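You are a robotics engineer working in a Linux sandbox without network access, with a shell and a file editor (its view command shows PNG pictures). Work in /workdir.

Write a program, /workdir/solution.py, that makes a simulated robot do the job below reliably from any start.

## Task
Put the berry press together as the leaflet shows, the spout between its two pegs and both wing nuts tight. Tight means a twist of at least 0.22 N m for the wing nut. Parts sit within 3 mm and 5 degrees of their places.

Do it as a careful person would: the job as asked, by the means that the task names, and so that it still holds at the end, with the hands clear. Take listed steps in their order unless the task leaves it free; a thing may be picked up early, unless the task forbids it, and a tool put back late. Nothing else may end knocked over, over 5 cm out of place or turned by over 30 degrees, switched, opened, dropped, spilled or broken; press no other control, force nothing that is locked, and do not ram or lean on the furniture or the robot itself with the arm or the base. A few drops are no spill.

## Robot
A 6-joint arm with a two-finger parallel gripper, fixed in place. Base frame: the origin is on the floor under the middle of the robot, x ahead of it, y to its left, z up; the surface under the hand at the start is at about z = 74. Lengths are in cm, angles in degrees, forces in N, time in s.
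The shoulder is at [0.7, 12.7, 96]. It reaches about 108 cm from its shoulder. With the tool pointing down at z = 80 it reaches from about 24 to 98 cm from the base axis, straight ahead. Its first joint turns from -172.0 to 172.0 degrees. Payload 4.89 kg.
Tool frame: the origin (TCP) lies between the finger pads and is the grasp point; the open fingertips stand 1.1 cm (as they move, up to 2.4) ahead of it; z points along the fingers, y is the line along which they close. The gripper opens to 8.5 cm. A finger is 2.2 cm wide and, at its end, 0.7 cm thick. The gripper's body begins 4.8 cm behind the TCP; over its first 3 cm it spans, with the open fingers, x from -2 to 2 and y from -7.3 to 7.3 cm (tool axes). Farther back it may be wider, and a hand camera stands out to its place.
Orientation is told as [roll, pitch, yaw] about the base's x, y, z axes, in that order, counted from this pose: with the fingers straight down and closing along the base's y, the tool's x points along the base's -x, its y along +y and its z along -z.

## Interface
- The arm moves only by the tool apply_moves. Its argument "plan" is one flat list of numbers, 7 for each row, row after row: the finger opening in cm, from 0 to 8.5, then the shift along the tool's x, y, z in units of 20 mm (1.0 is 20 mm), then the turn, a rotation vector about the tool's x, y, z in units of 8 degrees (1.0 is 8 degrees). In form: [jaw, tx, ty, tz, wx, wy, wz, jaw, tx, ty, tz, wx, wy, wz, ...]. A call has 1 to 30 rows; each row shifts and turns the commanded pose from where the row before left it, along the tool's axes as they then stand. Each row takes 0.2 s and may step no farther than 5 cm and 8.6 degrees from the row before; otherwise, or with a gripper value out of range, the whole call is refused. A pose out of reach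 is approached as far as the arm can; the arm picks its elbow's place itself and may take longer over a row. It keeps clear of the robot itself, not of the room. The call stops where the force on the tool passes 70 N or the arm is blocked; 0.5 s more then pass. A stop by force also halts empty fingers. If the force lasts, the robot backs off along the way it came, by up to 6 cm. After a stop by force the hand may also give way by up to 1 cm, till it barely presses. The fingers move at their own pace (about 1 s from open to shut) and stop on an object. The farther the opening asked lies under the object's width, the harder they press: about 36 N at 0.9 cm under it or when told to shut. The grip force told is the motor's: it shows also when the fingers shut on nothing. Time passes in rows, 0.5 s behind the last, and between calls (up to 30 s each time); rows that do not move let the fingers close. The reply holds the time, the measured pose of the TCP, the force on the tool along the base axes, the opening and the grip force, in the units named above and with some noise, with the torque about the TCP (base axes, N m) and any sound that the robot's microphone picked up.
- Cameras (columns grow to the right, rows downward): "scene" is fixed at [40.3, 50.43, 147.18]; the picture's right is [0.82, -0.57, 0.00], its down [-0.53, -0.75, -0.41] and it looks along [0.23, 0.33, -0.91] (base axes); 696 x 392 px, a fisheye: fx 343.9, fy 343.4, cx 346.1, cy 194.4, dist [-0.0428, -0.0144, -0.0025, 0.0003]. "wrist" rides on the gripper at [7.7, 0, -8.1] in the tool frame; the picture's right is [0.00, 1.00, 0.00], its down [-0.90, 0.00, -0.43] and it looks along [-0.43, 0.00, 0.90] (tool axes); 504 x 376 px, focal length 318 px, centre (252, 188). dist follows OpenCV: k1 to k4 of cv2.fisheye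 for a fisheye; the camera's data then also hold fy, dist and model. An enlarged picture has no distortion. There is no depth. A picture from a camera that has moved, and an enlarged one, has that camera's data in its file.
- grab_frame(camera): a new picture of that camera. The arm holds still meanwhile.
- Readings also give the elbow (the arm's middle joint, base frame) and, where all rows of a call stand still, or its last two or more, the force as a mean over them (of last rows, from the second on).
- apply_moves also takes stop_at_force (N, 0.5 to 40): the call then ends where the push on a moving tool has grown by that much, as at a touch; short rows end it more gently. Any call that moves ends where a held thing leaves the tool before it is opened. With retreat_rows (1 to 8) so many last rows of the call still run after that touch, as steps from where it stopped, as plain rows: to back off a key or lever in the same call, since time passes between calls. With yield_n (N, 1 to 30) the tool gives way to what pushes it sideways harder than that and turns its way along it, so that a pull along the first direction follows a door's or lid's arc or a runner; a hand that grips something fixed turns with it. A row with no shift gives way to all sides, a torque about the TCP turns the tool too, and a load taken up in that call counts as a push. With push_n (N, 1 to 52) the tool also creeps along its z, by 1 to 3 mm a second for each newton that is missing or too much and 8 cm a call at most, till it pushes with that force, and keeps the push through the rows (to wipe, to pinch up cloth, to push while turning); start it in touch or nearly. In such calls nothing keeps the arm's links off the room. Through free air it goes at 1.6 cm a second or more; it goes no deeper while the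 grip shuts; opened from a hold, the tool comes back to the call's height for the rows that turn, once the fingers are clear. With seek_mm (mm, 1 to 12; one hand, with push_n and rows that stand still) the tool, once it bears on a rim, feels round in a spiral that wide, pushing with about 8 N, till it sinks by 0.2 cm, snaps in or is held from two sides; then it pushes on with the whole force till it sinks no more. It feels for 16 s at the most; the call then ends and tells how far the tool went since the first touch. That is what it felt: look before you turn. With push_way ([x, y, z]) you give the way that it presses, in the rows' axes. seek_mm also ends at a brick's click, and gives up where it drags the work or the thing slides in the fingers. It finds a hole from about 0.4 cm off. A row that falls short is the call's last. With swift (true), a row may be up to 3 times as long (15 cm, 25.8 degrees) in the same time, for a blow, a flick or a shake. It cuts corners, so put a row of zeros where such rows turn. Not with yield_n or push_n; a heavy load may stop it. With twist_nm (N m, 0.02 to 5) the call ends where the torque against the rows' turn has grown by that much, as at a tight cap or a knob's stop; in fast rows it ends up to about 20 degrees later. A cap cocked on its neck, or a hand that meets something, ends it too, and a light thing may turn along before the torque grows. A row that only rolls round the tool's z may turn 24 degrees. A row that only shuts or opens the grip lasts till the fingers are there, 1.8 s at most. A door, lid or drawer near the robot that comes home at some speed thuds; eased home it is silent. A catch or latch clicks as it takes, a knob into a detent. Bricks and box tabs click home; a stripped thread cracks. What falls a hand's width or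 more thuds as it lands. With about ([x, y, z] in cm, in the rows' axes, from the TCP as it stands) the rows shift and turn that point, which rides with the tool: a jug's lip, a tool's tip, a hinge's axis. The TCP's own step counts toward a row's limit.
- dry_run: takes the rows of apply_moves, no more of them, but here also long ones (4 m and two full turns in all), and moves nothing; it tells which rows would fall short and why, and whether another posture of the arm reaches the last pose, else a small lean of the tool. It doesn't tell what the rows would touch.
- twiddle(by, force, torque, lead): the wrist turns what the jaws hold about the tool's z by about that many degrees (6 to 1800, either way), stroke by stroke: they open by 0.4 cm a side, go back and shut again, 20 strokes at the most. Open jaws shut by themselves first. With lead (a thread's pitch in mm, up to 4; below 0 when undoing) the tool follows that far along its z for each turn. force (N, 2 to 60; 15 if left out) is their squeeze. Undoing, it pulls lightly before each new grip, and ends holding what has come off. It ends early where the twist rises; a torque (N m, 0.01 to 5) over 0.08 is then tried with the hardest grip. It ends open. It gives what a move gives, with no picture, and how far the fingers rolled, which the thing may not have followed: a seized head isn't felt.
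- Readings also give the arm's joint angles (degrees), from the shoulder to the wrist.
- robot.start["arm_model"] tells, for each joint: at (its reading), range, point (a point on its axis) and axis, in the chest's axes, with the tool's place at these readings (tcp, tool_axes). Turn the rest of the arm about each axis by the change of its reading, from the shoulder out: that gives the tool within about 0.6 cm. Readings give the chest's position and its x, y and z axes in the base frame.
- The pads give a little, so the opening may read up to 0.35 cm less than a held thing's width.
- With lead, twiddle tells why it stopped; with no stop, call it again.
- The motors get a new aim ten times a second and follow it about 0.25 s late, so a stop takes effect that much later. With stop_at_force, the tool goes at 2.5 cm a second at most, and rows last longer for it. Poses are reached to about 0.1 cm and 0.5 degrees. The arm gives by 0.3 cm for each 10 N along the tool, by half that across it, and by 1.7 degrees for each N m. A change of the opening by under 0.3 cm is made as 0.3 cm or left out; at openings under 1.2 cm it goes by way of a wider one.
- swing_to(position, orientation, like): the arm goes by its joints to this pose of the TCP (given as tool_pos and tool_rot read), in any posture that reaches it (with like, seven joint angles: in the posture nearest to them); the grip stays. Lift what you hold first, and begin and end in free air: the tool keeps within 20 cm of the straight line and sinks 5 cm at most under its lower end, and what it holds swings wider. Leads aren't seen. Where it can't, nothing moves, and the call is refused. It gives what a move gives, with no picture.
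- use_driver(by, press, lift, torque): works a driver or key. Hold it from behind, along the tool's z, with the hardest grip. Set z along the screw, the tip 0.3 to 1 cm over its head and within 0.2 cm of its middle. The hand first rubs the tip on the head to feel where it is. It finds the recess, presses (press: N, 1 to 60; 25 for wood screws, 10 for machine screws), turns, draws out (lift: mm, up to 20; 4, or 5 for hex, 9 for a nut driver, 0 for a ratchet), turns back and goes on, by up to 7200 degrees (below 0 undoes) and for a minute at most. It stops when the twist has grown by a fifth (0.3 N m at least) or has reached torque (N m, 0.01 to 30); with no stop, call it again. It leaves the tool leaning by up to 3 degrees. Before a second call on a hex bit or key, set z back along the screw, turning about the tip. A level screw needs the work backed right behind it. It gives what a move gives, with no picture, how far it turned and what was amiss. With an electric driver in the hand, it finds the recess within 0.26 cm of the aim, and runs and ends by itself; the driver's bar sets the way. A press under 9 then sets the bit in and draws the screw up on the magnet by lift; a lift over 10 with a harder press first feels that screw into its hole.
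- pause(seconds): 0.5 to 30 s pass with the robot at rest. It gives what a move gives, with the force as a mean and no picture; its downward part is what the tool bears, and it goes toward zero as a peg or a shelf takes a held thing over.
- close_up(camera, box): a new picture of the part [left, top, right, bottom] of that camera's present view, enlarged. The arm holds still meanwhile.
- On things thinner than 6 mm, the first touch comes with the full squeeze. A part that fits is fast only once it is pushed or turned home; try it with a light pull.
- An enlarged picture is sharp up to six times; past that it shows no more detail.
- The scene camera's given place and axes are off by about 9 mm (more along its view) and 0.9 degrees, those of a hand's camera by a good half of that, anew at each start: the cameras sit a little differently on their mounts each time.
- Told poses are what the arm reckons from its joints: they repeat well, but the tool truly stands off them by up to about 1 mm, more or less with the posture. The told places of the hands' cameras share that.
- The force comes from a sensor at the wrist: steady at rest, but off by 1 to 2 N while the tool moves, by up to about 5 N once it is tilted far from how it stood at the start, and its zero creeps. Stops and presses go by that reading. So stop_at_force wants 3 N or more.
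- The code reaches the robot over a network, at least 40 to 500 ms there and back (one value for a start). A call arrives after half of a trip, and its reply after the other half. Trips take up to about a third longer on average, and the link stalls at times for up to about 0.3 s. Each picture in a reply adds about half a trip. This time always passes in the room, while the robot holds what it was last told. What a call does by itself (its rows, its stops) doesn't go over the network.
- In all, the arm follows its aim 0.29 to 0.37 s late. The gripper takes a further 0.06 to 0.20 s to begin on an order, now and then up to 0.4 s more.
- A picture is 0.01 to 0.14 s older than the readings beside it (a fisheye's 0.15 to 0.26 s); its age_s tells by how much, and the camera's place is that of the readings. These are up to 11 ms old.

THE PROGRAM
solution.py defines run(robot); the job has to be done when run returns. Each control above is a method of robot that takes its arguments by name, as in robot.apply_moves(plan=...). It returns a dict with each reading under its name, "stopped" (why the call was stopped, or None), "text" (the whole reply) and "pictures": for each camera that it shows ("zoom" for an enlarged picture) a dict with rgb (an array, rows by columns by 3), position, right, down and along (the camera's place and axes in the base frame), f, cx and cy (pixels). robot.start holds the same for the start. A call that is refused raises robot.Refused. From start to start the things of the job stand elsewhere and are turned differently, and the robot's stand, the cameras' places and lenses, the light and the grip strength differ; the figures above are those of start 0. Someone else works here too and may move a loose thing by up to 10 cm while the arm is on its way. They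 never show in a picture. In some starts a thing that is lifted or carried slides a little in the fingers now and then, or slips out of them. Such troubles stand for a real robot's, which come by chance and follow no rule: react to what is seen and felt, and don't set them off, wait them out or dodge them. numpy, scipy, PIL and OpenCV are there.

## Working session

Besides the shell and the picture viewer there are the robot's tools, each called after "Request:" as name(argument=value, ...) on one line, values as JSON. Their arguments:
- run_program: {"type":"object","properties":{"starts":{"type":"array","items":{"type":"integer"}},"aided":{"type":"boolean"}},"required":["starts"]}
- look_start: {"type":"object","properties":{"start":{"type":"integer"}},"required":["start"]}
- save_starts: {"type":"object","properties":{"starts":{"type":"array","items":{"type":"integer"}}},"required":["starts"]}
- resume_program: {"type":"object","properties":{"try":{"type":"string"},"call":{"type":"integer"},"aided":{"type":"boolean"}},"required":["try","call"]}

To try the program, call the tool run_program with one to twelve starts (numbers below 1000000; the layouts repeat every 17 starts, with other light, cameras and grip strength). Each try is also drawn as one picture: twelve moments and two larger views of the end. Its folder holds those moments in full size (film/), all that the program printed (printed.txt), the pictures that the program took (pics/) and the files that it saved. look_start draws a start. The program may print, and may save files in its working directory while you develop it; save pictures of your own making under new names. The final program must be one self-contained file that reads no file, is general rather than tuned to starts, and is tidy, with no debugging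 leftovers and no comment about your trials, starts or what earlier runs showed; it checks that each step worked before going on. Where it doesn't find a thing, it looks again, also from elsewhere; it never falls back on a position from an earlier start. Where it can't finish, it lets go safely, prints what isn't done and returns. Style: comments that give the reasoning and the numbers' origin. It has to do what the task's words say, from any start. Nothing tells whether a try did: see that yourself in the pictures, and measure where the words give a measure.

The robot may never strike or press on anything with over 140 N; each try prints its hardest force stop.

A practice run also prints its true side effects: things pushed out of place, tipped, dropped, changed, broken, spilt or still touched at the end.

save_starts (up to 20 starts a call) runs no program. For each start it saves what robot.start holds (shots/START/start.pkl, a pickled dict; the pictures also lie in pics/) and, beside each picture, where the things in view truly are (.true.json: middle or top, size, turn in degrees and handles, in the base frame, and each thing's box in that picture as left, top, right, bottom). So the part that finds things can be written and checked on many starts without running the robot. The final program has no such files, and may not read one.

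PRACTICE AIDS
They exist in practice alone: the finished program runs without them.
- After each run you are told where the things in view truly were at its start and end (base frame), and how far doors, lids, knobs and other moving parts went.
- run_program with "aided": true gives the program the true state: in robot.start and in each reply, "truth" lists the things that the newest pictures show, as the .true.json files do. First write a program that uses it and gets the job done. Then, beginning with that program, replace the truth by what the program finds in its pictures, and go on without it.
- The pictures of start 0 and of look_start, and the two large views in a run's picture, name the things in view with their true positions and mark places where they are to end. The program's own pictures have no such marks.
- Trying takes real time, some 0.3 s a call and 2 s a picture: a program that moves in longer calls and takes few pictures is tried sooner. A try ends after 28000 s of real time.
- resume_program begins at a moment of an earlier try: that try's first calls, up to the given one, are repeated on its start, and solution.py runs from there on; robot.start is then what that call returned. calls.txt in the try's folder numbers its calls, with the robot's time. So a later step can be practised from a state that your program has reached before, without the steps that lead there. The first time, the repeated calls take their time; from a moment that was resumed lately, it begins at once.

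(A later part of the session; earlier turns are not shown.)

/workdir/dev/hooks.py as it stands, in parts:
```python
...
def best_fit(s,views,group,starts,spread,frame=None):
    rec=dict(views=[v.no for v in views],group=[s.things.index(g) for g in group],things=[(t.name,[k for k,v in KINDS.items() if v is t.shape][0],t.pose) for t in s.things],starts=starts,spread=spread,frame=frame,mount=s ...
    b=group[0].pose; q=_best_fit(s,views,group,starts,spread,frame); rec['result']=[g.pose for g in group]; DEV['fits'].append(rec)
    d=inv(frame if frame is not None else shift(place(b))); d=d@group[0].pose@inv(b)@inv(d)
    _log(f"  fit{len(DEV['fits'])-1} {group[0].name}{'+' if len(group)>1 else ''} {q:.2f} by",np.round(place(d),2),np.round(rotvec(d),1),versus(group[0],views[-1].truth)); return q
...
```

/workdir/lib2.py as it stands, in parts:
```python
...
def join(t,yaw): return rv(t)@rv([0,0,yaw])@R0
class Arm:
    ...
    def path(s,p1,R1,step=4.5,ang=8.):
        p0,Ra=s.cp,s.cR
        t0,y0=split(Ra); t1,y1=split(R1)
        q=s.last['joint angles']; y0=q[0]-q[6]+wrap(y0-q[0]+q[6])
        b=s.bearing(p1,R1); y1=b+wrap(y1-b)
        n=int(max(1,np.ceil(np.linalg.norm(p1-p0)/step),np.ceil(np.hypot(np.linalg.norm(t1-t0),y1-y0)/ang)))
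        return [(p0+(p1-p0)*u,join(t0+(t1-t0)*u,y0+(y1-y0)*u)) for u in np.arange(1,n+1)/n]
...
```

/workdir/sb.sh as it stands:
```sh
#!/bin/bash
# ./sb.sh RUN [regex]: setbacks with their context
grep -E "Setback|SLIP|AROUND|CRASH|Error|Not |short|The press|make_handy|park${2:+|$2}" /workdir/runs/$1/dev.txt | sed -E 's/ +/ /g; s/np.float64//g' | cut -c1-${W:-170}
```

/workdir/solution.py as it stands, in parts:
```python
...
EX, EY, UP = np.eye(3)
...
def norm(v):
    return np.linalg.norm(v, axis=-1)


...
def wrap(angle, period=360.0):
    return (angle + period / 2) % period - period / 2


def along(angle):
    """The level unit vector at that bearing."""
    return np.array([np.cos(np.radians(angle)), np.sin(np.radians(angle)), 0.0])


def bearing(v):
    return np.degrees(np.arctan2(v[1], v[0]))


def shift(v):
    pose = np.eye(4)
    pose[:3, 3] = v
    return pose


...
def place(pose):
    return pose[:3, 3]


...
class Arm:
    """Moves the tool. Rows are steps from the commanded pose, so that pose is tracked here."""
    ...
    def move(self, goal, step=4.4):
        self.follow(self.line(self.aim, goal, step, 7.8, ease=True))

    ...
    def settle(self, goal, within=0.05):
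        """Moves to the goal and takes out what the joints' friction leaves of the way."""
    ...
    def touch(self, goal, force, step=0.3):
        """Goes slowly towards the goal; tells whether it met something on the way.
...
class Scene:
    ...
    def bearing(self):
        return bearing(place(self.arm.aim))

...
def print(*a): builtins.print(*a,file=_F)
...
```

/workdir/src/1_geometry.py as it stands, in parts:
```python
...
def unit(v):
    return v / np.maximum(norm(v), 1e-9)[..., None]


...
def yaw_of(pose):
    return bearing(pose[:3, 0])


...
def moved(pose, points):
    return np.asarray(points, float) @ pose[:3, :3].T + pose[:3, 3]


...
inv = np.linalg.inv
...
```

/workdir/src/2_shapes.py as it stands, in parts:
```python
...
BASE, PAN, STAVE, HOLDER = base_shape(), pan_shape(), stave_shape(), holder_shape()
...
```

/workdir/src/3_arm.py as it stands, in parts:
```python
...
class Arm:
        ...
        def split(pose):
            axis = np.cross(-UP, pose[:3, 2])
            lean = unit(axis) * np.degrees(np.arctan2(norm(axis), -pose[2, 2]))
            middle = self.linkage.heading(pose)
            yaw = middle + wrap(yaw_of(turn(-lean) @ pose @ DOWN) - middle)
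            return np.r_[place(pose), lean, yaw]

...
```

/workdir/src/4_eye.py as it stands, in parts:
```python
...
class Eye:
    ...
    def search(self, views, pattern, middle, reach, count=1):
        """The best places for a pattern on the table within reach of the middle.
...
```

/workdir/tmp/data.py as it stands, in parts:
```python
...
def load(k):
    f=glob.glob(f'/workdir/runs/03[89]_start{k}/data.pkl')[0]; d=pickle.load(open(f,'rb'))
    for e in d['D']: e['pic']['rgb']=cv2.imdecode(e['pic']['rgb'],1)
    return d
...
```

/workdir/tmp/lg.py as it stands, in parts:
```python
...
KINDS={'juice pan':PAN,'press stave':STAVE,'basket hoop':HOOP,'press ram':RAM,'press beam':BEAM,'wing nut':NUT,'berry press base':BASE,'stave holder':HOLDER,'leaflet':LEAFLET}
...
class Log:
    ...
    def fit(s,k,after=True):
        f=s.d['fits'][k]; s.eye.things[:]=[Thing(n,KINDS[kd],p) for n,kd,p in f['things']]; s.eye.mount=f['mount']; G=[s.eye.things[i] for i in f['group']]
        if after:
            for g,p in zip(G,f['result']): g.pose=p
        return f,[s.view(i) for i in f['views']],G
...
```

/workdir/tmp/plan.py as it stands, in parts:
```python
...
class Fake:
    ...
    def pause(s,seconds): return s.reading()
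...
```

```bash
cd /workdir && cat runs/057_start*/dev.txt | grep -E "went since" | sed -E 's/.*first touch: //; s/stopped in row [0-9]: //' | cut -c1-130 | head -40
```

```text
[-0.11, -0.21, -0.1] [69.66, 29.38, 88.42] [3.6, -0.2, 8.3] 0.15 0.99
[0.1, 0.16, -0.23] [68.72, -9.39, 89.17] [-2.0, -3.6, 8.2] 0.11 1.0
[0.02, 0.19, -0.13] [56.29, 7.36, 87.79] [-3.2, -1.6, 7.6] 0.02 1.0
[-0.13, -0.38, -2.06] | it sank and bears again, or is held from two sides [55.91, 6.94, 85.77] [-0.7, 0.0, 0.5] 0.0 1.0
[0.16, 0.07, -0.18] [69.76, 34.76, 89.46] [-5.0, 0.9, 8.8] 0.1 1.01
[0.11, -0.06, -0.29] [65.32, 24.92, 89.15] [-0.3, -0.8, 7.7] 0.0 1.01
[0.12, 0.07, -0.15] [65.25, 25.14, 89.01] [-2.5, -2.3, 7.3] 0.08 1.01
[0.1, -0.01, -0.17] [65.17, 25.04, 88.87] [-0.5, -0.6, 6.9] 0.01 1.01
[-0.03, 0.16, -0.54] | it sank and bears again, or is held from two sides [76.48, 22.27, 97.02] [-0.5, 3.0, -2.7] -0.02 4.96
[-0.2, 0.08, -0.11] [65.19, 31.94, 89.52] [2.9, -0.8, 7.4] 0.0 1.01
[-0.25, 0.18, -0.06] [52.62, 50.33, 88.32] [0.3, -2.8, 8.7] -0.02 1.01
[0.13, 0.29, -0.06] [52.99, 50.39, 88.28] [-1.1, -0.6, 8.7] 0.05 1.01
[0.16, -0.07, -0.28] [57.64, 32.42, 89.14] [-3.5, 0.7, 7.6] 0.01 0.99
[0.13, -0.02, -0.17] [57.53, 32.59, 89.02] [-1.2, 0.5, 6.8] 0.03 0.99
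[0.13, 0.04, -0.18] [57.61, 32.87, 88.89] [-2.1, -0.4, 6.2] 0.08 0.99
[-0.02, -0.02, -0.06] | it sank and bears again, or is held from two sides [50.93, 40.25, 96.92] [0.5, 1.9, -0.8] -0.11 2.16
[0.11, 0.08, -0.23] [59.55, -43.54, 90.98] [0.1, -0.5, 9.8] -0.05 3.8
[-0.02, -0.04, -0.03] | it sank and bears again, or is held from two sides [54.49, 36.7, 96.88] [1.6, -0.2, 2.1] 0.03 2.16
```

```bash
cd /workdir && sed -n 1,60p tmp/lg.py | cut -c1-220; python3 - <<'E'
import pickle,cv2,numpy as np
L=pickle.load(open('/workdir/runs/057_start15/log.pkl','rb'))
ims=[cv2.imdecode(L['views'][k]['pic']['rgb'],1)[...,::-1] for k in (24,46)]
ims=[cv2.resize(i,None,fx=760/i.shape[1],fy=760/i.shape[1],interpolation=cv2.INTER_CUBIC) for i in ims]
cv2.imwrite('/workdir/tmp/m.png',np.hstack([i[:560] for i in ims]))
E
```

```text
import sys,time,glob,pickle,cv2,numpy as np
np.set_printoptions(suppress=True,precision=2,linewidth=170)
exec(''.join(open(f).read() for f in sorted(glob.glob('/workdir/src/[0-9]_*.py'))))
KINDS={'juice pan':PAN,'press stave':STAVE,'basket hoop':HOOP,'press ram':RAM,'press beam':BEAM,'wing nut':NUT,'berry press base':BASE,'stave holder':HOLDER,'leaflet':LEAFLET}
def mont(ims,n,name='/workdir/tmp/m.png',s=1):
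    ims=[cv2.resize(i,(int(504*s),int(376*s)),interpolation=cv2.INTER_AREA if s<1 else cv2.INTER_CUBIC) for i in ims]
    while len(ims)%n: ims.append(ims[0]*0)
    cv2.imwrite(name,np.vstack([np.hstack(ims[k:k+n]) for k in range(0,len(ims),n)])[:,:,::-1])
class Log:
    def __init__(s,run):
        s.d=pickle.load(open(glob.glob(f'/workdir/runs/{run}/log.pkl')[0],'rb')); r=type('R',(),{})(); r.start=s.d['start']; s.arm=Arm(r,[]); s.eye=Eye(s.arm)
    def view(s,k):
        e=s.d['views'][k]; v=View(dict(e['pic'],rgb=cv2.imdecode(e['pic']['rgb'],1)),e['tool'],e['gap']); v.truth=e['truth']; return v
    def fit(s,k,after=True):
        f=s.d['fits'][k]; s.eye.things[:]=[Thing(n,KINDS[kd],p) for n,kd,p in f['things']]; s.eye.mount=f['mount']; G=[s.eye.things[i] for i in f['group']]
        if after:
            for g,p in zip(G,f['result']): g.pose=p
        return f,[s.view(i) for i in f['views']],G
    def draw(s,v,ths,sc=1):
        eye=s.eye; im=cv2.resize(np.uint8(v.image),None,fx=sc,fy=sc,interpolation=cv2.INTER_CUBIC)
        for th in ths:
            oth=[q for o in eye.things if o is not th for q in o.planes()]
            P,A,O,C,X=eye.edge_marks(v,th,oth,.12); g=(C*np.exp(-.5*(O/X/1.5)**2)).max(1) if len(P) else []
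            for p,q in zip(v.project(P,eye.mount),g): cv2.circle(im,tuple(int(((t+.5)*sc-.5)*16) for t in p),20,(0,255,255) if q>.5 else (255,0,0),-1,cv2.LINE_AA,4)
        return im
if __name__=='__main__':
    # lg.py run ncols scale f12 v30 ...
    L=Log(sys.argv[1]); I=[]; sc=float(sys.argv[3])
    for a in sys.argv[4:]:
        if a[0]=='v': I.append(np.uint8(L.view(int(a[1:])).image))
        else: f,V,G=L.fit(int(a[1:])); I+=[L.draw(v,G,max(sc,1)) for v in V]
    mont(I,int(sys.argv[2]),s=sc)
```

View /workdir/tmp/m.png

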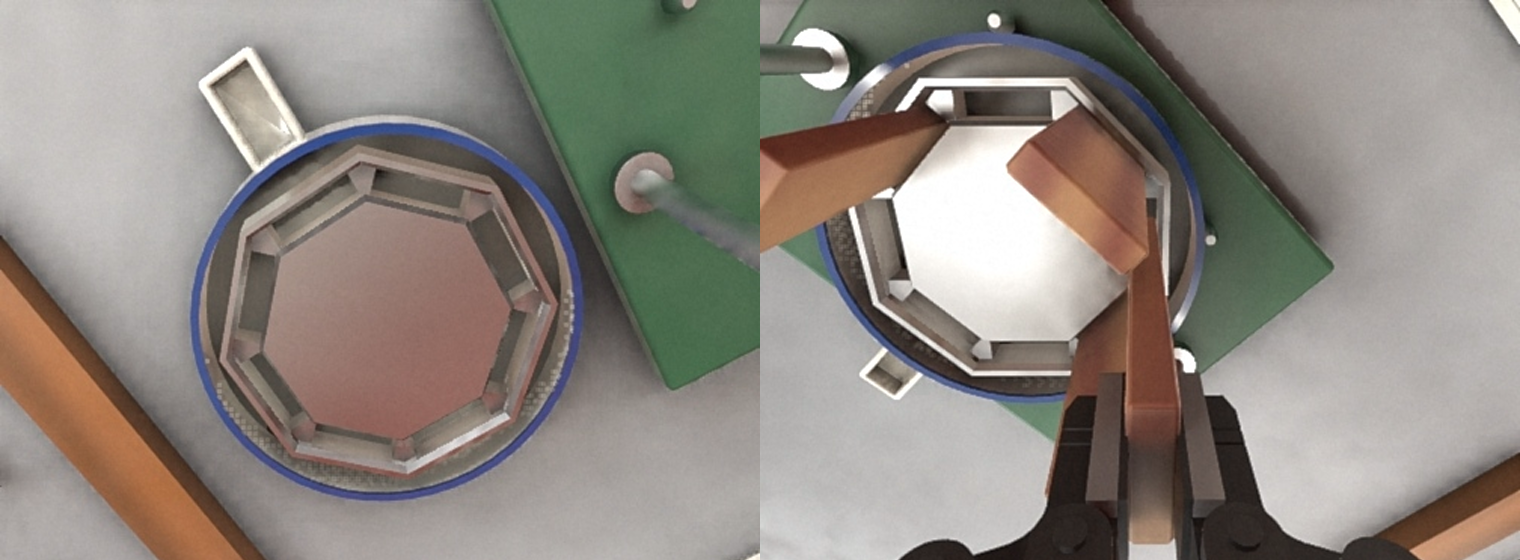

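```bash
cd /workdir && cat > dev/exp.py <<'E'
def run(robot):
    arm=Arm(robot,[]); arm.jaw=0.0; hover=arm.aim
    def tr():
        T=robot.grab_frame(camera='wrist')['truth']; s=min((t for t in T if t['name']=='press stave'),key=lambda t:norm(place(arm.pose)-t['centre'])); p=[t for t in T if t['name']=='juice pan'][0]
        c=np.array(p['centre'])+along(p['yaw']+90)*1.8; d=s['centre']-c; a=p['yaw']+round((bearing(d)-p['yaw'])/45)*45
        return a,round(d@along(a)-5.7,2),round(d@along(a+90),2),round(s['centre'][2]-82.5,2),s['tilt'],round(wrap(s['yaw']-a-90,180),1)
    arm.settle(hover); a,*e=tr(); print('start',e)
    R,T=along(a),along(a+90)
    for dr,dt in [(0,0),(0,.1),(0,-.1),(0,.2),(0,-.2),(0,.3),(0,-.3),(0,.45),(0,-.45),(.1,0),(-.1,0),(.2,0),(-.2,0),(.3,0),(-.3,0),(0,0)]:
        g=shift(R*(dr-e[0])+T*(dt-e[1]))@hover
        arm.settle(shift(UP*(2.7-e[2]))@g); f0=np.array(robot.pause(seconds=.5)['ft_force'])
        met=arm.touch(shift(UP*(.5-e[2]))@g,6); f=np.array(robot.pause(seconds=.5)['ft_force'])-f0
        print(dr,dt,'MET' if met else 'ok',tr()[1:],'F',np.round([f@R,f@T,f[2]],1))
        arm.move(shift(UP*(2.7-e[2]))@g,1.0)
E
cat src/[1-3]_*.py dev/exp.py > solution.py
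```

```text
(no output)
```

Request:
resume_program(try="055_start11", call=240, aided=true)

```text
start 11: the program ran to its end; ended at 594 s after 133 calls; force stops 0; side effects: bp stave2 is still touched; picture: runs/058_start11/film.png
truly, at the start (base frame, cm): juice pan middle [87.4, 19.4, 75.4], turned 135.0 degrees; press stave middle [37.6, 55.6, 80.3], turned 29.0 degrees; press stave middle [40.0, 51.2, 80.3], turned 29.0 degrees; press stave middle [42.4, 46.8, 80.3], turned 29.0 degrees; press stave middle [44.8, 42.4, 80.3], turned 29.0 degrees; press stave middle [43.6, 58.9, 80.3], turned 29.0 degrees; press stave middle [46.0, 54.5, 80.3], turned 29.0 degrees; press stave middle [48.3, 50.1, 80.3], turned 29.0 degrees; press stave middle [50.7, 45.7, 80.3], turned 29.0 degrees; basket hoop middle [62.5, 63.2, 75.1], turned 65.0 degrees; press ram middle [48.0, 74.9, 80.0], turned -149.0 degrees; press beam middle [93.2, 6.0, 75.1], turned 47.0 degrees; wing nut middle [83.8, -14.1, 75.2], turned -61.0 degrees; wing nut middle [94.8, -5.6, 75.2], turned -44.0 degrees
truly, at the end (base frame, cm): juice pan middle [64.1, 30.2, 78.0], turned -50.0 degrees; press stave middle [37.6, 55.6, 80.3], turned 29.0 degrees; press stave middle [40.0, 51.2, 80.3], turned 29.0 degrees; press stave middle [71.3, 30.9, 85.3], turned -95.0 degrees; press stave middle [61.8, 35.8, 82.5], turned 40.0 degrees; press stave middle [43.6, 58.9, 80.3], turned 29.0 degrees; press stave middle [46.0, 54.5, 80.3], turned 29.0 degrees; press stave middle [69.8, 35.2, 82.5], turned -50.0 degrees; press stave middle [69.2, 27.0, 82.5], turned -140.0 degrees; basket hoop middle [62.5, 63.2, 75.1], turned 65.0 degrees; press ram middle [48.0, 74.9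, 80.0], turned -149.0 degrees; press beam middle [93.2, 6.0, 75.1], turned 47.0 degrees; wing nut middle [83.8, -14.1, 75.2], turned -61.0 degrees; wing nut middle [94.8, -5.6, 75.2], turned -44.0 degrees; berry press base middle [65.6, 31.5, 84.8], turned -50.0 degrees; leaflet middle [92.5, 48.5, 87.3], turned -41.0 degrees
start [np.float64(-0.05), np.float64(-0.06), 3.7, 0, 1.0]
0 0 ok (np.float64(-0.06), np.float64(0.03), 0.6, 0, 1.0) F [-0.1  1.3  0.2]
0 0.1 ok (np.float64(0.03), np.float64(0.14), 0.6, 0, 1.0) F [ 0.2 -0.4 -0.6]
0 -0.1 ok (np.float64(0.05), np.float64(-0.06), 0.7, 0, 1.0) F [-0.4  0.1  0.1]
0 0.2 MET (np.float64(0.02), np.float64(0.24), 1.4, 0, 1.0) F [0.5 0.5 0.3]
0 -0.2 MET (np.float64(-0.04), np.float64(-0.16), 1.4, 0, 1.0) F [0.6 0.1 0.8]
0 0.3 MET (np.float64(0.01), np.float64(0.34), 1.4, 0, 1.0) F [-0.7  0.2  0.2]
0 -0.3 MET (np.float64(0.07), np.float64(-0.26), 1.4, 0, 1.0) F [-0.1  0.3  0.8]
0 0.45 MET (np.float64(0.0), np.float64(0.44), 1.4, 0, 1.0) F [ 0.6 -0.2  1.1]
0 -0.45 MET (np.float64(-0.02), np.float64(-0.46), 1.4, 0, 1.0) F [-0.5 -0.4  0.9]
0.1 0 ok (np.float64(0.15), np.float64(-0.05), 0.6, 1, 0.0) F [ 0.8  0.4 -0.1]
-0.1 0 ok (np.float64(-0.06), np.float64(0.03), 0.6, 0, 0.0) F [ 0.7  0.7 -0.1]
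0.2 0 ok (np.float64(0.05), np.float64(-0.06), 0.6, 1, 0.0) F [-0.7 -0.7  0.5]
-0.2 0 ok (np.float64(-0.06), np.float64(0.03), 0.6, 0, 0.0) F [1.3 0.5 0.4]
0.3 0 MET (np.float64(0.35), np.float64(-0.03), 2.2, 0, 1.0) F [-0.1 -0.3  0.5]
-0.3 0 ok (np.float64(-0.06), np.float64(0.03), 0.6, 0, 0.0) F [ 0.5 -0.5  0.1]
0 0 ok (np.float64(0.14), np.float64(0.05), 0.6, 1, 0.0) F [-1.5 -0.4  0. ]
```

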